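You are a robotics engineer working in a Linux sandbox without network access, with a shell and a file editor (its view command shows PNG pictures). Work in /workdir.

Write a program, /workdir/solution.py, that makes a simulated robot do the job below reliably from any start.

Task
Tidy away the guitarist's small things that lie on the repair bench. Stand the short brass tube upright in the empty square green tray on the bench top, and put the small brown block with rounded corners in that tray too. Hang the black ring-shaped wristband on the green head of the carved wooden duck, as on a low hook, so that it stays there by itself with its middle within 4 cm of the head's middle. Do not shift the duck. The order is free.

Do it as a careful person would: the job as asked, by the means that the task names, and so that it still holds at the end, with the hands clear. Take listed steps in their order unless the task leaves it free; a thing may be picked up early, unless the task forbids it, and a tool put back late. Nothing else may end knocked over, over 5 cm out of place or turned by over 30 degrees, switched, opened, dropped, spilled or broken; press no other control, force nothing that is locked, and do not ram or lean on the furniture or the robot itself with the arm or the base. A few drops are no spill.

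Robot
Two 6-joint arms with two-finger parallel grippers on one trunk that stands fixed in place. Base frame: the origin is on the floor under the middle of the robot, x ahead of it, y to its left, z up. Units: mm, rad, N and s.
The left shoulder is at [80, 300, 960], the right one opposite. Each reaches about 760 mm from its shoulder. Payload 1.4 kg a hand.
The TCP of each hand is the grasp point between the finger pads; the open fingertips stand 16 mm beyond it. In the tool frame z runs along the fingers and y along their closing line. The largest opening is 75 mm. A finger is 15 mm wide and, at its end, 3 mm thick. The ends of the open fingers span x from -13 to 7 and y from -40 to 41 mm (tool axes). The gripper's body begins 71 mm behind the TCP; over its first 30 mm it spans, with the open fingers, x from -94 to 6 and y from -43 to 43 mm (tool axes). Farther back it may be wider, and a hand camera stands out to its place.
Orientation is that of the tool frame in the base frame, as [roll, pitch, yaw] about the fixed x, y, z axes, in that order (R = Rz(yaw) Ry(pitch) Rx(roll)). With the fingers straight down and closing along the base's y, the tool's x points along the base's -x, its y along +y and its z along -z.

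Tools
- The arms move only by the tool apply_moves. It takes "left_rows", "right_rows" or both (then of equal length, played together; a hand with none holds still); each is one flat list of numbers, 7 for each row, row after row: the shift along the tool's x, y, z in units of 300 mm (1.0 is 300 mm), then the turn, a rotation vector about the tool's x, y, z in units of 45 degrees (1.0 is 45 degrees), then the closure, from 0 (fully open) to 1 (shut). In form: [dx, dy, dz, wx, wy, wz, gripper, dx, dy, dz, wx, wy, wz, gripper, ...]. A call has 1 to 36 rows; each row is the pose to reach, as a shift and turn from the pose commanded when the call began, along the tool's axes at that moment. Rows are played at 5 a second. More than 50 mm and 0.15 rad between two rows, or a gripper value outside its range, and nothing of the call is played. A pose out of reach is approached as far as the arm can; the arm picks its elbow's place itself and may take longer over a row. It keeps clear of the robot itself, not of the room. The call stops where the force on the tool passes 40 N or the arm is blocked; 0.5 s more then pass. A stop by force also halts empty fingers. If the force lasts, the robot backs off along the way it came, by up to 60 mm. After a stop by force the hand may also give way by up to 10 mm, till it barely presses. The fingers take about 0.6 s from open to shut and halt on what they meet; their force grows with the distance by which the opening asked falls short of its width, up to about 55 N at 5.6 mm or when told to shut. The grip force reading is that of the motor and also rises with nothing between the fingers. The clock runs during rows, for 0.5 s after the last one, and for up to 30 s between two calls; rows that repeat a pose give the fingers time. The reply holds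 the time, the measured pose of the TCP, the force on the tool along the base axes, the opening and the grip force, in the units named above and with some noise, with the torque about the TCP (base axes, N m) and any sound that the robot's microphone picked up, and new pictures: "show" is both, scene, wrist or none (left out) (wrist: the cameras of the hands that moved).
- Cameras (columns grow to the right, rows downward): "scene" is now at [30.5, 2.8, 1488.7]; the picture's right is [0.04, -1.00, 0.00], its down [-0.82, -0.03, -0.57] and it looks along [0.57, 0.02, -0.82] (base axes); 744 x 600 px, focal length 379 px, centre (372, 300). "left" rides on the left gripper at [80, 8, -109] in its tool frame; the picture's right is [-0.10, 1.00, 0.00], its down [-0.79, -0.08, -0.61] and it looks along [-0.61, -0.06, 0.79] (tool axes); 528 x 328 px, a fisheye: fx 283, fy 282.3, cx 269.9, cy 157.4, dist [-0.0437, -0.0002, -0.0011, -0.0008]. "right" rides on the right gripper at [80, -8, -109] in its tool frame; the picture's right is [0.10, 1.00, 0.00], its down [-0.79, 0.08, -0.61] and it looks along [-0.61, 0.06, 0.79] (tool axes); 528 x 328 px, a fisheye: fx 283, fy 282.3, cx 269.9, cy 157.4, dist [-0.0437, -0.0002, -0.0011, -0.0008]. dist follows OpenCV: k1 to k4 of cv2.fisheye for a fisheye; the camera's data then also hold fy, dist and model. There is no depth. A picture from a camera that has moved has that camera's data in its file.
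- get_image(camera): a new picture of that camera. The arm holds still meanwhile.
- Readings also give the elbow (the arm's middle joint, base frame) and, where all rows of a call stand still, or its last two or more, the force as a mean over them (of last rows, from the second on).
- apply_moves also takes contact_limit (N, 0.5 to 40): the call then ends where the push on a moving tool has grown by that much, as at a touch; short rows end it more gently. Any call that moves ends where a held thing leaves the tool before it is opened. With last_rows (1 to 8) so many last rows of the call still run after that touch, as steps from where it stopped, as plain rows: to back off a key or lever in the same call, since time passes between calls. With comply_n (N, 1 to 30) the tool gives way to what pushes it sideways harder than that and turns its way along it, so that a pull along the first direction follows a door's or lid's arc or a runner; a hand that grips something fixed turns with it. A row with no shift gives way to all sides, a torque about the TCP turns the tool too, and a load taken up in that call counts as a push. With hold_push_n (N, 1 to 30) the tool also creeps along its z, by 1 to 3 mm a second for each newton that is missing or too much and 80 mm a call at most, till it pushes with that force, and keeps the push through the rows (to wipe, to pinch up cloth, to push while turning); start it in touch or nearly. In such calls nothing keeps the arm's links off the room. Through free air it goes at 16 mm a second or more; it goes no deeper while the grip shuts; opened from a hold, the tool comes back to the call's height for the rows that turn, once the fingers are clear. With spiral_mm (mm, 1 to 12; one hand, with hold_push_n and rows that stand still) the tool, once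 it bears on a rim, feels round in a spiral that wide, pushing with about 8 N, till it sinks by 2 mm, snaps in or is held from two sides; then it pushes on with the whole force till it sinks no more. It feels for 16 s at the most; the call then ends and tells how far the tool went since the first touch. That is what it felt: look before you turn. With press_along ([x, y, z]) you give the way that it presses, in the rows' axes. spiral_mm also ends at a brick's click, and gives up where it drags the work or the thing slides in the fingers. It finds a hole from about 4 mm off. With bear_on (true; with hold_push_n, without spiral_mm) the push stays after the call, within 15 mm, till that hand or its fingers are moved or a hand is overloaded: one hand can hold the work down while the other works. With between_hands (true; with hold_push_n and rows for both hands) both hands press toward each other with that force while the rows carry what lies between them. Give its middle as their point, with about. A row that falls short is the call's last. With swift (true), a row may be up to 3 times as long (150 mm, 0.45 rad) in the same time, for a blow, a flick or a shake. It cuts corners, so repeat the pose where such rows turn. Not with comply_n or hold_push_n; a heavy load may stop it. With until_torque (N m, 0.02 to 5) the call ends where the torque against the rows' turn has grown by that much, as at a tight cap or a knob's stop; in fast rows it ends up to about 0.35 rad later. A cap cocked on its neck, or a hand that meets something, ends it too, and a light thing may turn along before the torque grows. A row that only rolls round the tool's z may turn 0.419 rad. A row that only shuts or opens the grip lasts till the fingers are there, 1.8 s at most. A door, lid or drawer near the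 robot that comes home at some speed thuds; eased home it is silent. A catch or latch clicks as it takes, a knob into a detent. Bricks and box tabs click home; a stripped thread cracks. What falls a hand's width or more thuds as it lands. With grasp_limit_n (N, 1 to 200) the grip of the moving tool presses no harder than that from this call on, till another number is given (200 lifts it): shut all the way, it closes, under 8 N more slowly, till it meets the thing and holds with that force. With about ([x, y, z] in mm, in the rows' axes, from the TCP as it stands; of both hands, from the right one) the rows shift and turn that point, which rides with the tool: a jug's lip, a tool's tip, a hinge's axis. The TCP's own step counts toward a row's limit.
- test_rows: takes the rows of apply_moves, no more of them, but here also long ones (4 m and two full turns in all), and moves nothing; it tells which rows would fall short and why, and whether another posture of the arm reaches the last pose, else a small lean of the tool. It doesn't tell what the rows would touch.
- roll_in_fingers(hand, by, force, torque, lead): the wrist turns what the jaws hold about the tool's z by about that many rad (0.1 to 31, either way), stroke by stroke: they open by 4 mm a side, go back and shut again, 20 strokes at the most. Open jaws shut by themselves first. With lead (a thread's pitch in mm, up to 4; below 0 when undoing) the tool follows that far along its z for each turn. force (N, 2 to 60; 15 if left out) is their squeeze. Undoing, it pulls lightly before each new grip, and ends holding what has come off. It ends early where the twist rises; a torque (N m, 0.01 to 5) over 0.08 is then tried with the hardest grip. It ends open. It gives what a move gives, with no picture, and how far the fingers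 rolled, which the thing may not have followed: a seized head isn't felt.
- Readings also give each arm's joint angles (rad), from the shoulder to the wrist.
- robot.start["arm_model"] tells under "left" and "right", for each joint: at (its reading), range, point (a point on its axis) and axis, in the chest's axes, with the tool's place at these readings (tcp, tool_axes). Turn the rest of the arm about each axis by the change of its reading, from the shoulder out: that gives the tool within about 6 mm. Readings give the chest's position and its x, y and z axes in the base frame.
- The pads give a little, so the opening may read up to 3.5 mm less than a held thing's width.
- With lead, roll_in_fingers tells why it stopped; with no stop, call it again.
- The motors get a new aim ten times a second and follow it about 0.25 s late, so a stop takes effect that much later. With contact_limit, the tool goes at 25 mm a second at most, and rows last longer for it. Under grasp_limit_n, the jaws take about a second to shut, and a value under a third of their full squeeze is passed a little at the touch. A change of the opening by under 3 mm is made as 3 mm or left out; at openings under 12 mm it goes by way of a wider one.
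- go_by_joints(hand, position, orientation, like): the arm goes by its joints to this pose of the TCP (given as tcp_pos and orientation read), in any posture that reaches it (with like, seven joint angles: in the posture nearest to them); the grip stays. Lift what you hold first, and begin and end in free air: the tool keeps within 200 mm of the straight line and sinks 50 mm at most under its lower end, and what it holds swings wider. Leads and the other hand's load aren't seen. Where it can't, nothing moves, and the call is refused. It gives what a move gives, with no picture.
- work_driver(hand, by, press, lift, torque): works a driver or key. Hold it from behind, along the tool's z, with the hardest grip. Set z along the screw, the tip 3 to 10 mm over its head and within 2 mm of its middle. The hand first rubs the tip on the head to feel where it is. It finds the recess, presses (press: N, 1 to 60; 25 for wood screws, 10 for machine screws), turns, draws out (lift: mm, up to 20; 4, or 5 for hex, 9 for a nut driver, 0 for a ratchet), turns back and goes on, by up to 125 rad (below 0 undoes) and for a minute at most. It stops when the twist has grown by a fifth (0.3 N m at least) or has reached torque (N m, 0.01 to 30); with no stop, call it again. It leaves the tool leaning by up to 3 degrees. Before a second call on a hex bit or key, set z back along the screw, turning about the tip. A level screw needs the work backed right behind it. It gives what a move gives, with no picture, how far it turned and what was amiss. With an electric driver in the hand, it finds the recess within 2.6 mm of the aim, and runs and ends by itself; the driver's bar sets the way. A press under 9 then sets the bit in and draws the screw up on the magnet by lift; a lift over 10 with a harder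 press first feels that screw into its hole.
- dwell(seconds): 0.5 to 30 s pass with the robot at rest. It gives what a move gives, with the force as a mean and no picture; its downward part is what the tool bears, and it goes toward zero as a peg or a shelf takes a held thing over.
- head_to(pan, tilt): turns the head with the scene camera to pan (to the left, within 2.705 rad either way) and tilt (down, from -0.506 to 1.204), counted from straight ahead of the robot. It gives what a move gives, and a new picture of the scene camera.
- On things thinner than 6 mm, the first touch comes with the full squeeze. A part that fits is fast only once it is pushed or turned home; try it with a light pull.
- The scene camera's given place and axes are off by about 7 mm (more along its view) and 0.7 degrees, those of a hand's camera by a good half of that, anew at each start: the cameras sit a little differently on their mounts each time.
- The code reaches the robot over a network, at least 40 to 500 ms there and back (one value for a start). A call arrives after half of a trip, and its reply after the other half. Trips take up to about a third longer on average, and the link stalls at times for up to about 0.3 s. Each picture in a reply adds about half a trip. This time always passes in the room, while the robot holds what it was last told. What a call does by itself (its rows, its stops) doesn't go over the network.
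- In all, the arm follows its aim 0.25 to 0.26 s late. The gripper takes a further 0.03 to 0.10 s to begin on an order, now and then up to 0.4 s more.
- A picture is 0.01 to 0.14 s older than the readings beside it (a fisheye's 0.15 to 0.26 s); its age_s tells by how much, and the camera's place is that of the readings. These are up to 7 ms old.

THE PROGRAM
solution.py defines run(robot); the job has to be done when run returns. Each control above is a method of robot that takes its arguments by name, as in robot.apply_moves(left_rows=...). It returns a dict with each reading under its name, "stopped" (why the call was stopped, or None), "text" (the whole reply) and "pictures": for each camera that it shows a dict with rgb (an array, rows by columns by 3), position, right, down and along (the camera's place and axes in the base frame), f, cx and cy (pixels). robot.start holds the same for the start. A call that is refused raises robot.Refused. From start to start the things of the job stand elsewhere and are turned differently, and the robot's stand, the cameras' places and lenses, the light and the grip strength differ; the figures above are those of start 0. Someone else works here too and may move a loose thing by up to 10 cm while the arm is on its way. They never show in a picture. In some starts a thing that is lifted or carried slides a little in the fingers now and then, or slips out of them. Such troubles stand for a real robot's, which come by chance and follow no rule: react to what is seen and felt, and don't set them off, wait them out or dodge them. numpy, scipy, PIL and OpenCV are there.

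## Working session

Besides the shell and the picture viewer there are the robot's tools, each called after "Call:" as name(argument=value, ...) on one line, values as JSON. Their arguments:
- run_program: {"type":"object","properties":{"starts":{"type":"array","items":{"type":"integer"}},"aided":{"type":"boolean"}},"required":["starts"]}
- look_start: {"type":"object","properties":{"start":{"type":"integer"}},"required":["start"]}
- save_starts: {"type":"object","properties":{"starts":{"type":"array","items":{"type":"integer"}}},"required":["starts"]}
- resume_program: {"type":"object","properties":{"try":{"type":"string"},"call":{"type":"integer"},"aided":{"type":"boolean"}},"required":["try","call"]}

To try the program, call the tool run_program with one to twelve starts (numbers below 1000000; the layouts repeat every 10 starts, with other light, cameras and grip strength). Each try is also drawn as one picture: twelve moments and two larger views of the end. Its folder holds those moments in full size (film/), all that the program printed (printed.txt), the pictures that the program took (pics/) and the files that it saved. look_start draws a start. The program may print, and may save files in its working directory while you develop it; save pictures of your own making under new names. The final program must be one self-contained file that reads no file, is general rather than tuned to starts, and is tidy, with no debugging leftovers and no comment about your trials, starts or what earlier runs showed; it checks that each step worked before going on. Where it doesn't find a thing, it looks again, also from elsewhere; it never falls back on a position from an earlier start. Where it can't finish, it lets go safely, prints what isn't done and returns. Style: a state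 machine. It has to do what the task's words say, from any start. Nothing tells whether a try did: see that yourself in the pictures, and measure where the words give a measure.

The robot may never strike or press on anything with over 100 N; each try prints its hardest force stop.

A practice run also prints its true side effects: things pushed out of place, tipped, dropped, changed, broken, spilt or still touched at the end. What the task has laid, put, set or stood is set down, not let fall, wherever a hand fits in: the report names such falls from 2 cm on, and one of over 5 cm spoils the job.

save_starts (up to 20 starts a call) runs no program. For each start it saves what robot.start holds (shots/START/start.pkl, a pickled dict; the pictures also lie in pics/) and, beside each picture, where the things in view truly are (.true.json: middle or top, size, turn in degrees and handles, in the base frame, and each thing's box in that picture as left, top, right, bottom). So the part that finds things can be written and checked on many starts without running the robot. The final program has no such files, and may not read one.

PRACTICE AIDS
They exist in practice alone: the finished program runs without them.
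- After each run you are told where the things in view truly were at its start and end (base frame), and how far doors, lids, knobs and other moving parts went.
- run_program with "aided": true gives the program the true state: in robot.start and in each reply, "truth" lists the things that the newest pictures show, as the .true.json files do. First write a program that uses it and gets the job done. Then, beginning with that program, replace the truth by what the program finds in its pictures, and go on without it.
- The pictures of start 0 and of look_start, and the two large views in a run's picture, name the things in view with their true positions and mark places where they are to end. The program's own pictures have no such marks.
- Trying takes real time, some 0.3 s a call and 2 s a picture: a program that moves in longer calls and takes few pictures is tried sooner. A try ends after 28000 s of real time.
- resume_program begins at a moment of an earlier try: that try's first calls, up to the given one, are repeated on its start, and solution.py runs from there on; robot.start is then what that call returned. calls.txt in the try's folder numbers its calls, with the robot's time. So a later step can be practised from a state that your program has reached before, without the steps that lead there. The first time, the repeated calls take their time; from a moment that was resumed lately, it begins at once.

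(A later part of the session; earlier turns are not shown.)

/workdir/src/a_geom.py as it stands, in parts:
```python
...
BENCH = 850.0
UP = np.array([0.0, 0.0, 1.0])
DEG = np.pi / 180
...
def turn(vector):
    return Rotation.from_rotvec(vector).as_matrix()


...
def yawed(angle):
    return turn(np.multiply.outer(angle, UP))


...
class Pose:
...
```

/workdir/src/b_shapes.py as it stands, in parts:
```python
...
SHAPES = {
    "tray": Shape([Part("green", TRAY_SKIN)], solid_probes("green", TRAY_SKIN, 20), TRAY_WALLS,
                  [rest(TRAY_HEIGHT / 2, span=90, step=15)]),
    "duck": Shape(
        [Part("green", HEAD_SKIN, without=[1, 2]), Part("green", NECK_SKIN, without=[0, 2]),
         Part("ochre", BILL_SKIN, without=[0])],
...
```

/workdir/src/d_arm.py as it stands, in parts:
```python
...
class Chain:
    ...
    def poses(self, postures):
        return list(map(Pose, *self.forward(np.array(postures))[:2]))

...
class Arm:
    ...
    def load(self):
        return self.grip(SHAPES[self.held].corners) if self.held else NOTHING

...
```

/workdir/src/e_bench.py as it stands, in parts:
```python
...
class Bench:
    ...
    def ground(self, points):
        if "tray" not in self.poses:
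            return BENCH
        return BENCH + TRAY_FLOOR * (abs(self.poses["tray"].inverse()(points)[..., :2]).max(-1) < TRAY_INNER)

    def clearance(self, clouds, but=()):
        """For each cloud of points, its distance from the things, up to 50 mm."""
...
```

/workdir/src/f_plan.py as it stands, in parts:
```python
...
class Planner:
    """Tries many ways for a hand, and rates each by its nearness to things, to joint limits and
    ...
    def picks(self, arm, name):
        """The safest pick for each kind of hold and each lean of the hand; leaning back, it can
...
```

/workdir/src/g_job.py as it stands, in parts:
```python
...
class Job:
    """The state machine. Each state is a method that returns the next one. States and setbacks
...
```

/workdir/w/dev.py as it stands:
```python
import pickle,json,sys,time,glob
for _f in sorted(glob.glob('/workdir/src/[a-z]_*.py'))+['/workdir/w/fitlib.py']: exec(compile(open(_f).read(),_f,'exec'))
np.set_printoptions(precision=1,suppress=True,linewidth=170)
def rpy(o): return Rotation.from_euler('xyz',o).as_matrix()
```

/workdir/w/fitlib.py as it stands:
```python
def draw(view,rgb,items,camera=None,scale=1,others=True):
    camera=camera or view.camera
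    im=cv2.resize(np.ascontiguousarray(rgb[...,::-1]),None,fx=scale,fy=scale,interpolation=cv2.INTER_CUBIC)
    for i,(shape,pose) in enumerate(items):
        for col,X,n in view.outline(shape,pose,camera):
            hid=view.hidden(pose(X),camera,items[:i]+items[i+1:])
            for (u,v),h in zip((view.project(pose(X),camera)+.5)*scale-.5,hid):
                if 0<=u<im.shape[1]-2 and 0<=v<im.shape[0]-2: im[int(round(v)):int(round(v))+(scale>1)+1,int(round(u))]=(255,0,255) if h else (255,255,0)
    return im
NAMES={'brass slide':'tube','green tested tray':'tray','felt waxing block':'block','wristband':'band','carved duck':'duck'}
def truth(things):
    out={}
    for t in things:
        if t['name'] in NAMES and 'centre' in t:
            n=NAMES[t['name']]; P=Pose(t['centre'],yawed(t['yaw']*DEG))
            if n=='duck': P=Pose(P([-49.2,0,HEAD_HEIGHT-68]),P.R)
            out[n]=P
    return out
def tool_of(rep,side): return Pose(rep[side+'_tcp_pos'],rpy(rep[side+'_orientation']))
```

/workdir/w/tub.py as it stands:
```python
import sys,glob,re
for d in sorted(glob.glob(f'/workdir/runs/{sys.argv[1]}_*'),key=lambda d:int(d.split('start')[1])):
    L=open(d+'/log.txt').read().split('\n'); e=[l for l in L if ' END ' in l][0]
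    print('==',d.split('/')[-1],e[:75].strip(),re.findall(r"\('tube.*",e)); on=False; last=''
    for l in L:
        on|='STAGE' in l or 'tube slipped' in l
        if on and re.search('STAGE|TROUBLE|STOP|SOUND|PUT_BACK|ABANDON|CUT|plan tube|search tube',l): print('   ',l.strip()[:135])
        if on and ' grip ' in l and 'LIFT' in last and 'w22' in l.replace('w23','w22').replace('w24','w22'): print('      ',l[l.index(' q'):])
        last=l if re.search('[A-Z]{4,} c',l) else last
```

```bash
cd /workdir
grep -n "block" runs/040_start48/log.txt | grep "search\|plan" | cut -c1-140 | head -8
cat > w/p8.py <<'E'
# offline: share of random poses with any pick, by slew
exec(open('w/dev.py').read())
from multiprocessing import Pool
class R: pass
r=R(); r.start=pickle.load(open('shots/1/start.pkl','rb'))
H=Planner.holds
def one(a):
    case,seed=a; rng=np.random.default_rng(seed)
    job=Job(r); b=job.bench; b.lost=set(); b.front=422
    b.poses={'tray':Pose([620,-220,875]),'duck':Pose([514,200,965.3]),'block':Pose([640,-219,868],yawed(rng.uniform(0,3)))}
    name='block' if case=='block' else 'tube'
    if name=='block': del b.poses['block']
    while 1:
        xy=rng.uniform([570,-270],[670,-170]) if case=='tray' else rng.uniform([440,-200],[690,60]) if case=='bench' else rng.uniform([440,-200],[690,170])
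        p=np.r_[xy,0]; g=b.ground(p)
        if (g>BENCH)!=(case=='tray'): continue
        pose=Pose(p+(g+(15 if name=='block' else 12.5))*UP,yawed(rng.uniform(-3.14,3.14))@turn([0,0 if name=='block' else np.pi/2,0]))
        if b.clearance(pose(SHAPES[name].corners))>0: break
    b.poses[name]=pose; out=[]
    for slews in ([0],[-20,20],[-35,35]):
        def holds(s,arm,n):
            for k,h,pt,w in H(s,arm,n):
                for sl in slews:
                    if sl==0 or w<55: yield (k,sl),h+sl*DEG,pt,w
        Planner.holds=holds
        out.append(any(job.planner.picks(arm,name) for arm in job.arms))
        if out[-1]: return len(out)-1,pose.p[:2]
    return 3,pose.p[:2]
with Pool(2) as p:
    for case in ('bench','tray','block'):
        res=p.map(one,[(case,s) for s in range(70)],1); k=np.array([x[0] for x in res])
        print(case,'straight/20/35/none',np.bincount(k,minlength=4),[tuple(x[1].astype(int).tolist()) for x in res if x[0]==3][:8],flush=True)
E
python w/p8.py
```

```text
5:   12     search block 0.84/1.0 [476.5  75.3 865. ] up[0. 0. 1.]
9:   12   plan block right block risk 0.28 open 65 at [476.   75.5 870.6] lean 40 head 7 3.3s  
14:   26   plan block right block risk 0.28 open 65 at [475.   77.3 870.2] lean 44 head 9 3.4s  
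25:   51     search block 0.60/1.0 [530.4 159.5 865. ] up[0. 0. 1.]
86:  192     search block 0.59/1.0 [536.5 155.3 865. ] up[0. 0. 1.]
91:  201     search block 0.58/1.0 [539.1 152.8 865. ] up[0. 0. 1.]
96:  209     search block 0.59/1.0 [539.6 152.5 865. ] up[0. 0. 1.]
bench straight/20/35/none [64  1  0  5] [(677, -118), (686, -117), (619, -126), (671, -128), (686, -19)]
tray straight/20/35/none [11  3  4 52] [(585, -224), (601, -227), (599, -188), (593, -189), (636, -256), (600, -182), (607, -259), (581, -246)]
block straight/20/35/none [61  4  0  5] [(658, 115), (603, 115), (635, 121), (657, -119), (688, -127)]
```

```bash
cd /workdir; ls -la; ls -la src w | head -120
```

```text
total 120
drwxr-xr-x   8 agent agent  4096 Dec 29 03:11 .
drwxr-xr-x  22 root  root   4096 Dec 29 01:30 ..
-rw-r--r--   1 agent agent     0 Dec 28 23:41 log.txt
-rw-r--r--   1 agent agent     0 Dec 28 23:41 moves.txt
drwxr-xr-x   2 agent agent  4096 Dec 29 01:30 pics
drwxr-xr-x 142 agent agent  4096 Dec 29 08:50 runs
drwxr-xr-x  22 agent agent  4096 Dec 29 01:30 shots
-rw-r--r--   1 agent agent 78754 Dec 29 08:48 solution.py
drwxr-xr-x   2 agent agent  4096 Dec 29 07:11 src
drwxr-xr-x   3 agent agent  4096 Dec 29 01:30 start0
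drwxr-xr-x  11 agent agent  4096 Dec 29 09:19 w
src:
total 88
drwxr-xr-x 2 agent agent  4096 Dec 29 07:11 .
drwxr-xr-x 8 agent agent  4096 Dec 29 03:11 ..
-rw-r--r-- 1 agent agent  3586 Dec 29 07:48 a_geom.py
-rw-r--r-- 1 agent agent  6650 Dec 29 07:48 b_shapes.py
-rw-r--r-- 1 agent agent 14477 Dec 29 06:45 c_vision.py
-rw-r--r-- 1 agent agent 10157 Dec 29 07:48 d_arm.py
-rw-r--r-- 1 agent agent  8485 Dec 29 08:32 e_bench.py
-rw-r--r-- 1 agent agent 12208 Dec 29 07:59 f_plan.py
-rw-r--r-- 1 agent agent 14188 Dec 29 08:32 g_job.py

w:
total 66844
drwxr-xr-x 11 agent agent     4096 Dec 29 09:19 .
drwxr-xr-x  8 agent agent     4096 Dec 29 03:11 ..
-rw-r--r--  1 agent agent     1115 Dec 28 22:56 b1.py
-rw-r--r--  1 agent agent     1110 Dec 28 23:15 b2.py
-rw-r--r--  1 agent agent     1367 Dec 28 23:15 b3.py
-rw-r--r--  1 agent agent      674 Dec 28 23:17 b4.py
-rw-r--r--  1 agent agent      314 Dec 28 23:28 b5.py
-rw-r--r--  1 agent agent     1561 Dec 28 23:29 b6.py
-rw-r--r--  1 agent agent      638 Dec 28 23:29 b7.py
-rw-r--r--  1 agent agent     1391 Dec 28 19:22 base.py
-rw-r--r--  1 agent agent     1141 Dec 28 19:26 cam.py
-rw-r--r--  1 agent agent      899 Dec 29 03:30 crops.py
-rw-r--r--  1 agent agent      705 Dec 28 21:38 data.py
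-rw-r--r--  1 agent agent      276 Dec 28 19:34 dev.py
-rw-r--r--  1 agent agent     2435 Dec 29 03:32 e1.py
-rw-r--r--  1 agent agent      367 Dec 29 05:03 e10.py
-rw-r--r--  1 agent agent     3181 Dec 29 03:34 e2.py
-rw-r--r--  1 agent agent      718 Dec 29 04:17 e3.py
-rw-r--r--  1 agent agent      867 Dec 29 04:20 e4.py
-rw-r--r--  1 agent agent     3274 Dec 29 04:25 e5.py
-rw-r--r--  1 agent agent      343 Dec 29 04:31 e6.py
-rw-r--r--  1 agent agent     4767 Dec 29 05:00 e7.py
-rw-r--r--  1 agent agent      974 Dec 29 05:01 e8.py
-rw-r--r--  1 agent agent     1206 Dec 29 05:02 e9.py
-rw-r--r--  1 agent agent  1464778 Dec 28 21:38 edges.pkl
-rw-r--r--  1 agent agent  1852128 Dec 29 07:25 ends_035.png
-rw-r--r--  1 agent agent   136404 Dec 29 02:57 ev1.pkl
-rw-r--r--  1 agent agent     1987 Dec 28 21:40 ev1.py
-rw-r--r--  1 agent agent     1201 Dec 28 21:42 ev2.py
-rw-r--r--  1 agent agent     2416 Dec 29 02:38 ev3.py
-rw-r--r--  1 agent agent     2043 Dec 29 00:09 ev4.py
-rw-r--r--  1 agent agent     1567 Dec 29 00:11 ev5.py
-rw-r--r--  1 agent agent     2017 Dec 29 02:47 ev6.py
-rw-r--r--  1 agent agent     2622 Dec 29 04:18 ev7.py
-rw-r--r--  1 agent agent     1363 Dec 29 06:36 ev8.py
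-rw-r--r--  1 agent agent     1877 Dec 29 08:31 ev9.py
-rw-r--r--  1 agent agent     1199 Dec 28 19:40 f1.py
-rw-r--r--  1 agent agent     2248 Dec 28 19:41 f2.py
-rw-r--r--  1 agent agent     1940 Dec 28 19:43 f3.py
-rw-r--r--  1 agent agent     1823 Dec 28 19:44 f4.py
-rw-r--r--  1 agent agent       44 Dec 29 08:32 f_a.py
-rw-r--r--  1 agent agent    66513 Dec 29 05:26 final_v7.py
-rw-r--r--  1 agent agent     1098 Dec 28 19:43 fitlib.py
-rw-r--r--  1 agent agent      826 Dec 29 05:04 force.py
-rw-r--r--  1 agent agent      842 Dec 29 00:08 h1.py
-rw-r--r--  1 agent agent      429 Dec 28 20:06 k1.py
-rw-r--r--  1 agent agent     1566 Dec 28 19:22 kin.py
-rw-r--r--  1 agent agent     2014 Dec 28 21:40 label.py
-rw-r--r--  1 agent agent   515420 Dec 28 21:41 labels.pkl
-rw-r--r--  1 agent agent     1018 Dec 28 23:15 lagdata.py
-rw-r--r--  1 agent agent     1084 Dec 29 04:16 lb.py
-rw-r--r--  1 agent agent     5526 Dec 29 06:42 log.py
-rw-r--r--  1 agent agent     1161 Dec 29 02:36 lt.py
-rw-r--r--  1 agent agent      718 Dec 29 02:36 lt2.py
-rw-r--r--  1 agent agent      882 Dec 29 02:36 lt3.py
-rw-r--r--  1 agent agent     1768 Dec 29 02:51 lt4.py
-rw-r--r--  1 agent agent 47796289 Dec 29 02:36 lying.pkl
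-rwxr-xr-x  1 agent agent       75 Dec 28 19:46 mk.sh
-rw-r--r--  1 agent agent     1113 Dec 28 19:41 mounts.pkl
-rw-r--r--  1 agent agent      917 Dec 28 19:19 ov.py
-rw-r--r--  1 agent agent  2460022 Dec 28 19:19 ov0.png
-rw-r--r--  1 agent agent  2439820 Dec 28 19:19 ov1.png
-rw-r--r--  1 agent agent  2500439 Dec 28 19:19 ov2.png
-rw-r--r--  1 agent agent   850871 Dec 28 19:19 ov3.png
-rw-r--r--  1 agent agent      893 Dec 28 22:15 p1.py
-rw-r--r--  1 agent agent     1564 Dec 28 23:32 p2.py
-rw-r--r--  1 agent agent     2211 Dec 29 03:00 p3.py
-rw-r--r--  1 agent agent     1244 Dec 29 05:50 p4.py
-rw-r--r--  1 agent agent     1757 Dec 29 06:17 p5.py
-rw-r--r--  1 agent agent     1074 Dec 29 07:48 p6.py
-rw-r--r--  1 agent agent      983 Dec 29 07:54 p7.py
-rw-r--r--  1 agent agent     1690 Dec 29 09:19 p8.py
-rw-r--r--  1 agent agent      546 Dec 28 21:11 replay.py
-rw-r--r--  1 agent agent  3212068 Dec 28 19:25 s1.png
-rw-r--r--  1 agent agent     1143 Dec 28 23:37 s1.py
-rw-r--r--  1 agent agent     1622 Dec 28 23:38 s2.py
-rw-r--r--  1 agent agent      683 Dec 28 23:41 s3.py
-rw-r--r--  1 agent agent  1146611 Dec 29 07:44 s91.png
-rw-r--r--  1 agent agent  1017173 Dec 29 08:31 sheet.png
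-rw-r--r--  1 agent agent      748 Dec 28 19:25 sheet.py
-rw-r--r--  1 agent agent    34538 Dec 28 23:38 slacks.pkl
-rw-r--r--  1 agent agent     2088 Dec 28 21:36 snap.py
-rw-r--r--  1 agent agent    68076 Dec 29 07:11 solution_v9.py
-rw-r--r--  1 agent agent    60030 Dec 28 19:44 solved2.pkl
drwxr-xr-x  2 agent agent     4096 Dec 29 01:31 src_v1
drwxr-xr-x  2 agent agent     4096 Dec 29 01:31 src_v2
drwxr-xr-x  2 agent agent     4096 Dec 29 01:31 src_v3
drwxr-xr-x  2 agent agent     4096 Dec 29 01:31 src_v4
drwxr-xr-x  2 agent agent     4096 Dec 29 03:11 src_v5
drwxr-xr-x  2 agent agent     4096 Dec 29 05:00 src_v6
drwxr-xr-x  2 agent agent     4096 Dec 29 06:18 src_v7
drwxr-xr-x  2 agent agent     4096 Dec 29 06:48 src_v8
drwxr-xr-x  2 agent agent     4096 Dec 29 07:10 src_v9
-rw-r--r--  1 agent agent     2335 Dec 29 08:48 stage.py
-rw-r--r--  1 agent agent      316 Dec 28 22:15 sub.py
-rw-r--r--  1 agent agent      355 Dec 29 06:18 sum.py
-rw-r--r--  1 agent agent      719 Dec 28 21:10 t1.py
-rw-r--r--  1 agent agent      893 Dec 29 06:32 t10.py
-rw-r--r--  1 agent agent      844 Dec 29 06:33 t11.py
-rw-r--r--  1 agent agent      839 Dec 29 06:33 t12.py
-rw-r--r--  1 agent agent     1309 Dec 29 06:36 t13.py
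-rw-r--r--  1 agent agent      649 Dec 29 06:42 t14.py
-rw-r--r--  1 agent agent      961 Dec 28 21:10 t2.py
-rw-r--r--  1 agent agent      353 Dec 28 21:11 t3.py
-rw-r--r--  1 agent agent      491 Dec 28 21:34 t4.py
-rw-r--r--  1 agent agent     1009 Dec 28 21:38 t5.py
```

```bash
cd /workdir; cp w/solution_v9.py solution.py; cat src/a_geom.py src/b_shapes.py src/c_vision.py
```

```text
"""Puts the block and the upright tube into the tray, and hangs the wristband on the duck's head.

The things are found by fitting their outlines to the pictures. The hand's camera tells where the
hand truly is, a planner picks the safest holds and ways, and a state machine checks each step."""

import cv2
import numpy as np
from scipy.ndimage import maximum_filter1d
from scipy.spatial import ConvexHull
from scipy.spatial.transform import Rotation

BENCH = 850.0
UP = np.array([0.0, 0.0, 1.0])
DEG = np.pi / 180
NOTHING = np.empty((0, 3))
DESTINATION = {"block": "tray", "tube": "tray", "band": "duck"}


# ---------------------------------------------------------------- geometry

def turn(vector):
    return Rotation.from_rotvec(vector).as_matrix()


def turn_vector(matrix):
    return Rotation.from_matrix(matrix).as_rotvec()


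def orthonormal(axes):
    return Rotation.from_matrix(np.transpose(axes)).as_matrix()


def yawed(angle):
    return turn(np.multiply.outer(angle, UP))


def bearing(vector):
    return np.arctan2(vector[1], vector[0])


def length(vectors):
    return np.linalg.norm(vectors, axis=-1)


def unit(vectors):
    return vectors / np.maximum(length(vectors), 1e-9)[..., None]


def ramp(value, low, high):
    return np.clip((value - low) / (high - low), 0, 1)


def grid(*axes):
    return np.stack(np.meshgrid(*axes, indexing="ij"), -1).reshape(-1, len(axes)).astype(float)


def circle(radius, z, count=32):
    angle = np.arange(count) * 2 * np.pi / count
    return np.c_[radius * np.cos(angle), radius * np.sin(angle), np.full(count, float(z))]


def cylinder(radius, low, high, count=32):
    return np.r_[circle(radius, low, count), circle(radius, high, count)]


def ellipsoid(radii, count=24):
    levels = np.linspace(-np.pi / 2, np.pi / 2, count // 2 + 1)
    return np.concatenate([circle(np.cos(a), np.sin(a), count) for a in levels]) * radii


def rounded_box(low, high, radii):
    corners = grid(*zip(np.add(low, radii), np.subtract(high, radii)))
    return (corners[:, None] + ellipsoid(radii, 12)).reshape(-1, 3)


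class Pose:
    def __init__(self, position, axes=np.eye(3)):
        self.p, self.R = np.array(position, float), np.array(axes, float)

    def __call__(self, points):
        return np.asarray(points) @ self.R.T + self.p

    def __matmul__(self, other):
        return Pose(self(other.p), self.R @ other.R)

    def inverse(self):
        return Pose(-self.p @ self.R, self.R.T)

    def shifted(self, shift):
        return Pose(self.p + shift, self.R)

    def turned(self, vector):
        return Pose(self.p, turn(vector) @ self.R)

    def toward(self, other, share):
        return self.shifted(share * (other.p - self.p)).turned(share * turn_vector(other.R @ self.R.T))

    def gap(self, other):
        """Distance and angle to another pose."""
        return length(other.p - self.p), length(turn_vector(other.R @ self.R.T))


ORIGIN = Pose(np.zeros(3))


class Solid:
    """The convex hull of some points."""

    def __init__(self, points):
        planes = np.unique(ConvexHull(points).equations.round(3), axis=0)
        self.normals, self.offsets = planes[:, :3], planes[:, 3]

    def distance(self, points):
        return (points @ self.normals.T + self.offsets).max(-1)

    def hides(self, eye, points, margin):
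        eye = eye[..., None, :]
        slope = (points - eye) @ self.normals.T + 1e-9
        cut = (margin - eye @ self.normals.T - self.offsets) / slope
        enters = np.where(slope < 0, cut, 0).max(-1)
        return enters < np.where(slope > 0, cut, 1).min(-1, initial=1)


# ---------------------------------------------------------------- shapes

class Part:
    """A convex piece of one colour. Its outline counts only where it lies within the parts
    `within` and outside the parts `without`. A hole has the colour outside it. A part with a
    `face` shows only while the face's cosines to the vertical and to the camera pass `least`."""

    def __init__(self, colour, points, hole=False, within=(), without=(), face=None, least=None):
        self.colour, self.points = colour, np.asarray(points, float)
        self.hole, self.within, self.without, self.face, self.least = hole, within, without, face, least

    def shows(self, pose, eye):
        directions = np.array([UP, unit(eye - pose(self.points.mean(0)))])
        return self.face is None or (directions @ pose.R @ self.face > self.least).all()


class Shape:
    """A thing's parts (for outlines), probes (colour, points, weight; for coarse searches),
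    solids (for hiding and clearance), rests (height of its origin, axes, yaws to try) and covers
    (which hide its own probes)."""

    def __init__(self, parts, probes=(), solids=(), rests=(), covers=()):
        self.parts, self.probes, self.rests = parts, probes, rests
        self.solids, self.covers = list(map(Solid, solids)), list(map(Solid, covers))
        self.corners = np.concatenate(solids) if solids else None


def solid_probes(colour, points, margin=8.0):
    points = points[np.linspace(0, len(points) - 1, 23).astype(int)]
    middle = (points.min(0) + points.max(0)) / 2
    spokes = points - middle
    return [(colour, middle + np.r_[spokes * 0.75, spokes[::3] * 0.3], 1.0),
            (colour, points + margin * unit(spokes), -0.8)]


def rest(height, tip=(0, 0, 0), span=1, step=20):
    return height, turn(np.multiply(tip, DEG)), np.arange(0, span, step) * DEG


TUBE_RADIUS, TUBE_BORE, TUBE_LENGTH = 12.5, 9.7, 60.0
BLOCK_SIZE = np.array([50.0, 35.0, 30.0])
BAND_RADIUS, BAND_BORE, BAND_WIDTH = 33.9, 31.7, 14.0
BAND_MIDDLE, BAND_PINCH, TUBE_HOLD = 32.5, 4.0, 12.0
TRAY_INNER, TRAY_HEIGHT, TRAY_FLOOR = 60.0, 50.0, 3.0
HEAD_RADII, HEAD_HEIGHT = np.array([28.7, 19.2, 21.8]), 115.3

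TUBE_SKIN = cylinder(TUBE_RADIUS, -TUBE_LENGTH / 2, TUBE_LENGTH / 2)
TUBE_ENDS = [Part(colour, circle(radius, end * TUBE_LENGTH / 2), colour == "brass", [0], [], end * UP, 0.25)
             for colour, radius in (("brass", TUBE_RADIUS + 0.3), ("black", TUBE_BORE)) for end in (1, -1)]
BLOCK_SKIN = rounded_box([-25, -17.5, -8.6], [25, 17.5, 15], [5.8, 5.8, 5.8])
FELT_SKIN = grid([-25, 25], [-17.5, 17.5], [-15, -8.6])
FELT_FACE = grid([-15, 0, 15], [-9, 0, 9], [-17])
TRAY_SKIN = np.r_[rounded_box([-65.6, -65.6, 23], [65.6, 65.6, 23], [7.4, 7.4, 0]),
                  rounded_box([-63.2, -63.2, -25], [63.2, 63.2, -25], [7.4, 7.4, 0])]
TRAY_WALLS = [grid([TRAY_INNER + 1, 65], [-65, 65], [-25, 25]) @ yawed(a * DEG) for a in (0, 90, 180, 270)]
BAND_WALL = grid([BAND_BORE, BAND_RADIUS], [-8.8, 8.8], [-BAND_WIDTH / 2, BAND_WIDTH / 2])
HEAD_SKIN = ellipsoid(HEAD_RADII)
NECK_SKIN = cylinder(14.4, -50, -10, 16) + [3.6, 0, 0]
BILL_SKIN = np.r_[grid([-26], [-9.7, 9.7], [-8.5, -0.7]), grid([-61], [-9, 9], [-14.6, -12.5])]
BODY_SKIN = np.r_[grid([-28], [-15, 15], [-95, -65]), grid([15, 100], [-45, 45], [-100, -65]),
                  grid([5, 100], [-20, 20], [-HEAD_HEIGHT, -45]), grid([163], [-9, 9], [-42, -30])]

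SHAPES = {
    "tray": Shape([Part("green", TRAY_SKIN)], solid_probes("green", TRAY_SKIN, 20), TRAY_WALLS,
                  [rest(TRAY_HEIGHT / 2, span=90, step=15)]),
    "duck": Shape(
        [Part("green", HEAD_SKIN, without=[1, 2]), Part("green", NECK_SKIN, without=[0, 2]),
         Part("ochre", BILL_SKIN, without=[0])],
        solid_probes("green", HEAD_SKIN) + [("ochre", grid([-56, -46, -36], [-4, 4], [-8]), 0.7),
                                            ("reddish", grid([50, 75, 100], [-20, 0, 20], [-65]), 0.5)],
        [ellipsoid(HEAD_RADII, 12), NECK_SKIN, BILL_SKIN, BODY_SKIN], [rest(HEAD_HEIGHT, span=360)]),
    "band": Shape(
        [Part("black", cylinder(BAND_RADIUS, -BAND_WIDTH / 2, BAND_WIDTH / 2, 48)),
         Part("black", circle(BAND_BORE, BAND_WIDTH / 2, 48), hole=True, within=[2]),
         Part("black", circle(BAND_BORE, -BAND_WIDTH / 2, 48), hole=True, within=[1])],
        [("black", circle(BAND_BORE + 1, 0, 24), 1.0),
         ("black", np.r_[circle(48, 0, 16), circle(8, 0, 8)], -0.8)],
        [BAND_WALL @ yawed(a * DEG) for a in range(0, 360, 30)], [rest(BAND_WIDTH / 2)]),
    "block": Shape(
        [Part("brown", BLOCK_SKIN, without=[1]),
         Part("brown", FELT_SKIN, hole=True, within=[0], face=-UP, least=(-2, 0)),
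         Part("felt", FELT_SKIN, without=[0], face=-UP, least=(-2, 0))],
        solid_probes("reddish", BLOCK_SKIN) + [("pale", FELT_FACE, 0.45), ("vivid", FELT_FACE, -0.8)],
        [grid(*np.outer(BLOCK_SIZE, np.linspace(-0.5, 0.5, 3)))],
        [rest(15, span=180), rest(17.5, (90, 0, 0), 360), rest(25, (0, 90, 0), 360), rest(15, (180, 0, 0), 180)],
        [FELT_SKIN]),
    "tube": Shape([Part("brass", TUBE_SKIN, without=[1, 2])] + TUBE_ENDS, solid_probes("golden", TUBE_SKIN),
                  [np.concatenate([circle(TUBE_RADIUS, z, 12) for z in np.linspace(-0.5, 0.5, 4) * TUBE_LENGTH])],
                  [rest(TUBE_LENGTH / 2), rest(TUBE_RADIUS, (0, 90, 0), 180, 15),
                   rest(32, (0, 35, 0), 360), rest(26, (0, 60, 0), 360)]),
}

OPEN = 75.0
USUAL_UP = np.array([-np.sin(35 * DEG), 0, -np.cos(35 * DEG)])
FINGER_TIP = np.array([[5.5, 0, 16], [5.5, 2.6, 16], [-5.3, 0, 16.3], [-16.5, 0, 4],
                       [-34.4, 0, -24.6], [8.4, 8.1, -24.6]])
FINGER = np.r_[FINGER_TIP, [[8.4, 22, -55], [8.4, 22, -70], [8.4, 0, -70], [-60, 0, -70]]]
PALM = grid([-94, 10], [-68, 68], [-57, -110])
FINGER_SOLID, PALM_SOLID = Solid(FINGER), Solid(PALM)
FINGER_EDGES = np.concatenate([np.linspace(*ends) for ends in (
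    ([6, 0, 16], [8, 0, -55], 8), ([6, 3, 16], [8, 8, -20], 5), ([8, 10, -27], [8, 22, -55], 4),
    ([-6, 0, 16], [-18, 0, 3], 3), ([-6, 3, 16], [-18, 6, 3], 3), ([-23, 0, -5], [-55, 0, -55], 5),
    ([-23, 8, -5], [-55, 20, -55], 5))])
HAND_BODY = np.r_[grid([-94, -60, -26, 8], np.linspace(-60, 60, 5), [-60]), grid([-94, 8], [-60, 0, 60], [-100]),
                  grid([30, 55], [0], [-116]), ellipsoid([15, 23, 15], 8)[7:-7] + [86, 0, -116],
                  np.concatenate([circle(35, z, 6) for z in (-140, -190, -240)]) - [44, 0, 0]]


def finger_poses(opening):
    return [Pose([0, side * opening / 2, 0], np.diag([1, side, 1])) for side in (1, -1)]


OPEN_TIPS = Shape([Part("grey", pose(FINGER_TIP)) for pose in finger_poses(OPEN)])


# ---------------------------------------------------------------- vision

# The ways that the tones (light, warm, yellow) may change from the surroundings into each colour.
CONTRASTS = {"green": [(-1.2, -5, 1)], "ochre": [(0.5, 1, 2.5)], "brass": [(0.3, -1, 4)], "brown": [(-2, 5, -2)],
             "black": [(-1.5, 0, 0)], "grey": [(-2, 0, 0)], "felt": [(2, -6, -4), (-2, -6, -4), (2, 2, 0)]}


def enclosed(points, polygon):
    """Which image points lie within a convex polygon."""
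    edges = np.roll(polygon, -1, 0) - polygon
    spokes = points[:, None] - polygon
    sides = edges[:, 0] * spokes[..., 1] - edges[:, 1] * spokes[..., 0]
    return (sides >= 0).all(1) | (sides <= 0).all(1)


def sample(image, pixels):
    flat = pixels.reshape(-1, 2).astype(np.float32)
    padded = np.resize(flat, (len(flat) // 1024 + 1, 1024, 2))
    values = cv2.remap(image, padded, None, cv2.INTER_LINEAR).reshape(-1, *image.shape[2:])
    return values[:len(flat)].reshape(*pixels.shape[:-1], *image.shape[2:])


def spread_of(distance, degrees):
    """The expected errors of a pose, along and about the three axes."""
    return np.repeat([distance, degrees * DEG], 3)


def camera_pose(picture):
    return Pose(picture["position"], orthonormal([picture["right"], picture["down"], picture["along"]]))


class Match:
    """A shape's pose in a picture, how well its visible outline lies on edges of its colour,
    and the share of the outline that is visible."""

    def __init__(self, pose, quality, visible):
        self.pose, self.quality, self.visible = pose, quality, visible


class View:
    """One picture with its camera, and how strongly each pixel has each thing's colour."""

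    def __init__(self, picture, camera):
        self.camera = camera
        self.focal = np.array([picture["f"], picture.get("fy", picture["f"])])
        self.centre = np.array([picture["cx"], picture["cy"]]) - 0.5
        self.fisheye = picture.get("dist")
        rgb = picture["rgb"].astype(np.float32)
        self.light = 330 * (rgb / 255) ** 1.5
        self.tones = self.balanced(rgb)
        self.colours = self.classify()
        self.inside = np.ones(rgb.shape[:2], np.float32)
        self.uncovered = self.inside.copy()
        self.screens = []

    def project(self, points, camera=None):
        local = (camera or self.camera).inverse()(points)
        if self.fisheye is None:
            return local[..., :2] / np.maximum(local[..., 2:], 1) * self.focal + self.centre
        angle = np.minimum(np.arctan2(length(local[..., :2]), local[..., 2]), 1.6)
        radius = angle * np.polyval([*self.fisheye[::-1], 1], angle ** 2)
        return unit(local[..., :2]) * radius[..., None] * self.focal + self.centre

    def balanced(self, rgb):
        """Each pixel's tones, counted from the bench's wood, which takes out light and cast."""
        smooth = cv2.GaussianBlur(rgb, (0, 0), 0.6) + 6
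        red, green, blue = np.log(smooth).transpose(2, 0, 1)
        tones = np.dstack([np.log(smooth.mean(2)), red - green, green - blue])
        wood = sample(tones, self.project(grid(np.arange(430, 760, 6), np.arange(-400, 400, 6), [BENCH])))
        wood = wood[(abs(wood[:, 1] - 0.3) < 0.25) & (abs(wood[:, 2] - 0.45) < 0.35)]
        if len(wood) > 20:
            wood = np.median(wood[wood[:, 0] >= np.median(wood[:, 0])], axis=0)
        else:
            wood = np.array([5.0, 0.23, 0.38], np.float32)
        return tones - wood

    def classify(self):
        """Outlines go by loose colours, which hold in shade and gloss; searches go by the strict
        ones: golden, reddish, pale for the block's felt in the light, and vivid for what is no felt."""
        light, warm, yellow = self.tones.transpose(2, 0, 1)
        brown = ramp(-light, 0.05, 0.25) * ramp(warm, -0.25, -0.1) * ramp(-abs(yellow - 0.05), -0.55, -0.35)
        reddish = brown * ramp(warm - yellow, 0.03, 0.16) * ramp(warm, -0.05, 0.05) * ramp(light, -1.9, -1.4)
        golden = ramp(yellow - 0.6 * warm + 0.2 * light, 0.07, 0.16) * ramp(warm, -0.25, -0.17)
        return {
            "green": ramp(-warm, 0.03, 0.18) * ramp(yellow - warm, 0, 0.15),
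            "ochre": ramp(yellow, 0.15, 0.4) * ramp(warm, -0.1, 0) * ramp(light, -1.2, -0.8),
            "brass": ramp(yellow, 0.05, 0.2),
            "golden": np.maximum(ramp(yellow, 0.6, 0.85), golden),
            "brown": brown,
            "reddish": reddish,
            "wood": ramp(-length(self.tones * [0.4, 1, 0.7]), -0.25, -0.12),
            "vivid": np.maximum(reddish, ramp(yellow + 0.35 * light, -0.14, -0.06)),
            "pale": ramp(-abs(yellow + 0.23), -0.14, -0.08) * ramp(light, -0.2, 0),
            "felt": ramp(-abs(warm + 0.07), -0.2, -0.13) * ramp(-yellow, -0.2, -0.1),
            "black": ramp(-light, 0.5, 1.2),
            "grey": ramp(-light, 0.3, 0.9),
        }

    def add_fingers(self, tool, opening):
        """Fingers hide what is behind them, and nothing black shows in front of them."""
        self.screens.append((PALM_SOLID, self.camera.inverse() @ tool))
        for pose in finger_poses(opening):
            self.screens.append((FINGER_SOLID, self.camera.inverse() @ tool @ pose))
            corners = cv2.convexHull(self.project((tool @ pose)(FINGER)).round().astype(np.int32))
            cv2.fillConvexPoly(self.uncovered, corners, 0)
            cv2.polylines(self.uncovered, [corners], True, 0, 4)
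        self.colours["black"] *= self.uncovered

    def hidden(self, points, camera, others):
        screens = [(solid, camera @ pose) for solid, pose in self.screens]
        screens += [(solid, pose) for shape, pose in others for solid in shape.solids]
        hidden = np.zeros(len(points), bool)
        for solid, pose in screens:
            hidden |= solid.hides(pose.inverse()(camera.p), pose.inverse()(points), 1.0)
        return hidden

    def probe(self, shape, eye, pixels, hidden=lambda points: False):
        """How well those probes that nothing hides meet their colours. The eye is in the shape's
        frame, and `pixels` takes points from there into the picture."""
        score = 0
        for colour, points, weight in shape.probes:
            seen = np.ones(len(points), bool) ^ hidden(points)
            for cover in shape.covers:
                seen = seen & ~cover.hides(eye, points, 1.0)
            shares = seen / np.maximum(seen.sum(-1, keepdims=True), 1)
            score = score + weight * (sample(self.colours[colour], pixels(points)) * shares).sum(-1)
        return score

    def likeness(self, shape, pose, others):
        return self.probe(shape, pose.inverse()(self.camera.p), lambda points: self.project(pose(points)),
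                          lambda points: self.hidden(pose(points), self.camera, others))

    def aim(self, placed):
        """Turns the camera to where the probes of the placed shapes meet their colours best."""
        swing = np.arange(-13, 13.1, 0.65)
        swings = grid(swing, swing, np.linspace(-6, 6, 5)) * DEG
        turns, scores = turn(swings), np.zeros(len(swings))
        for shape, pose in placed:
            local = self.camera.inverse() @ pose
            scores += self.probe(shape, local.inverse().p,
                                 lambda points: self.project(self.camera(local(points) @ turns)))
        self.camera = self.camera @ ORIGIN.turned(swings[scores.argmax()])

    def spots(self, shape, positions, rotations, others, count):
        """The positions, well apart, where the shape's probes meet their colours best."""
        colour, points, _ = shape.probes[0]
        placed = positions[:, None] + points[::4] @ rotations[0].T
        met = sample(cv2.dilate(self.colours[colour], np.ones((5, 5))), self.project(placed)) > 0.3
        met[met] = ~self.hidden(placed[met], self.camera, others)
        positions = positions[met.mean(1) > 0.15]
        if not len(positions):
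            return
        scores = np.max([self.probe(shape, (self.camera.p - positions) @ R,
                                    lambda points: self.project(positions[:, None] + points @ R.T))
                         for R in rotations], axis=0)
        enough = max(0.1, 0.4 * scores.max())
        for _ in range(count):
            if scores.max() < enough:
                return
            spot = positions[scores.argmax()]
            scores[length(positions - spot) < 20] = 0
            yield spot

    def outline(self, shape, pose, camera):
        """For each part: colour, points on its outline, and normals that leave the colour."""
        pixels = [self.project(pose(part.points), camera) for part in shape.parts]
        orders = [cv2.convexHull(each.astype(np.float32), returnPoints=False).ravel() for each in pixels]
        polygons = [each[order] for each, order in zip(pixels, orders)]
        showing = [part.shows(pose, camera.p) for part in shape.parts]
        for index in np.flatnonzero(showing):
            part, order, polygon = shape.parts[index], orders[index], polygons[index]
            edges = np.roll(polygon, -1, 0) - polygon
            lengths = length(edges) + 1e-9
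            ends = np.cumsum(lengths)
            count = int(np.clip(ends[-1] / 2.5, 16, 150))
            along = (np.arange(count) + 0.5) / count * ends[-1]
            edge = np.searchsorted(ends, along)
            left = ((ends[edge] - along) / lengths[edge])[:, None]
            corners = part.points[order]
            points = corners[edge] * left + np.roll(corners, -1, 0)[edge] * (1 - left)
            at = polygon[edge] + edges[edge] * (1 - left)
            normals = unit(edges[edge][:, ::-1] * [1, -1])
            normals *= np.sign(((at - polygon.mean(0)) * normals).sum()) * (-1 if part.hole else 1)
            keep = np.ones(count, bool)
            for other in part.within:
                keep &= enclosed(at, polygons[other])
            for other in part.without:
                keep &= ~(enclosed(at, polygons[other]) & showing[other])
            if keep.any():
                yield part.colour, points[keep], normals[keep]

    def edges(self, colour, at, normals, reach):
        """Along each normal: where the colour ends, how clearly, and whether that is in view."""
        steps = np.arange(-round(2 * reach) - 6, round(2 * reach) + 7) / 2
        pixels = at[:, None] + steps[:, None] * normals[:, None]
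        coloured = cv2.blur(sample(self.colours[colour], pixels), (3, 1))
        tones = cv2.blur(sample(self.tones, pixels), (3, 1))
        change = ((tones[:, :-8] - tones[:, 8:]) @ np.transpose(CONTRASTS[colour])).max(-1)
        free = sample(self.uncovered if colour == "black" else self.inside, pixels)
        free = cv2.erode(free, np.ones((1, 9)))[:, 4:-4] > 0.99
        strength = coloured[:, :-8] * ramp(change, 0.2, 1) * free
        light = sample(self.light, pixels)
        contrast = length(light[:, 2:-6] - light[:, 6:-2])
        steps = steps[4:-4]
        best = (strength * (contrast + 5) * np.exp(-0.5 * (steps / reach) ** 2)).argmax(1)
        weight = (strength > 0.02) * contrast ** 3 * (abs(steps - steps[best, None]) < 1.6) + 1e-9
        offset = (weight * steps).sum(1) / weight.sum(1)
        return offset, strength[np.arange(len(at)), best], free[:, len(steps) // 2]

    def trace(self, shape, pose, camera, others, reach):
        """Rows of outline point, normal, edge pixel and strength, and the match they make."""
        rows = [np.zeros((1, 10))]
        for colour, points, normals in self.outline(shape, pose, camera):
            at = self.project(pose(points), camera)
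            offset, strength, free = self.edges(colour, at, normals, reach)
            rows.append(np.c_[points, normals, at + offset[:, None] * normals, strength, offset, free])
        rows = np.concatenate(rows)
        seen = (rows[:, 9] > 0) & ~self.hidden(pose(rows[:, :3]), camera, others)
        blur = max(1.5, self.focal[0] / length(pose.p - camera.p))
        facing = np.c_[np.ones(len(rows)), (rows[:, 3:5] @ circle(1, 0, 12)[:6, :2].T) ** 4][seen]
        support = (rows[seen, 7] * np.exp(-0.5 * (rows[seen, 8] / blur) ** 2)) @ facing / (facing.sum(0) + 1.5)
        quality = (support[0] + support.min()) / 2
        return rows[seen, :8], Match(pose, quality, seen.mean())

    def fit(self, camera, items, camera_spread=np.zeros(6), others=(), rounds=6):
        """Moves the items (shape, pose, spread) and the camera till outlines lie on edges. Gives
        camera and matches."""
        spread = np.concatenate([camera_spread] + [each for _, _, each in items])
        free = np.flatnonzero(spread)
        starts = [camera] + [pose for _, pose, _ in items]
        change = np.zeros(len(spread))

        def poses(change):
            steps = (change * spread).reshape(-1, 2, 3)
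            return [pose.shifted(shift).turned(angle) for pose, (shift, angle) in zip(starts, steps)]

        def traces(reaches):
            camera, *moved = poses(change)
            placed = [(item[0], pose) for item, pose in zip(items, moved)]
            return [self.trace(*each, camera, placed[:i] + placed[i + 1:] + list(others), reaches[i])
                    for i, each in enumerate(placed)]

        def misses(change, tables):
            camera, *moved = poses(change)
            return np.concatenate([((self.project(pose(rows[:, :3]), camera) - rows[:, 5:7]) * rows[:, 3:5]).sum(1)
                                   for pose, rows in zip(moved, tables)])

        doubts = np.array([(each[0] + camera_spread[0]) / length(pose.p - camera.p) for _, pose, each in items])
        for reaches in np.geomspace(np.clip(1.2 * self.focal[0] * (doubts + camera_spread[3]), 4, 24), 2, rounds):
            tables = [rows for rows, _ in traces(reaches)]
            reach = np.repeat(reaches, [len(rows) for rows in tables])
            strength = np.concatenate(tables)[:, 7]
            miss = misses(change, tables)
            slope = np.array([misses(change + step, tables) - miss
                              for step in 1e-3 * np.eye(len(change))[free]]) * 1e3
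            for _ in range(2):
                weight = strength / (1 + (miss / (0.4 * reach)) ** 2) / (0.6 * reach) ** 2
                step = np.linalg.solve((slope * weight) @ slope.T + np.eye(len(free)),
                                       slope @ (weight * miss) + change[free])
                change[free] -= step
                miss = miss - step @ slope
        return poses(change)[0], [match for _, match in traces(reaches)]
```

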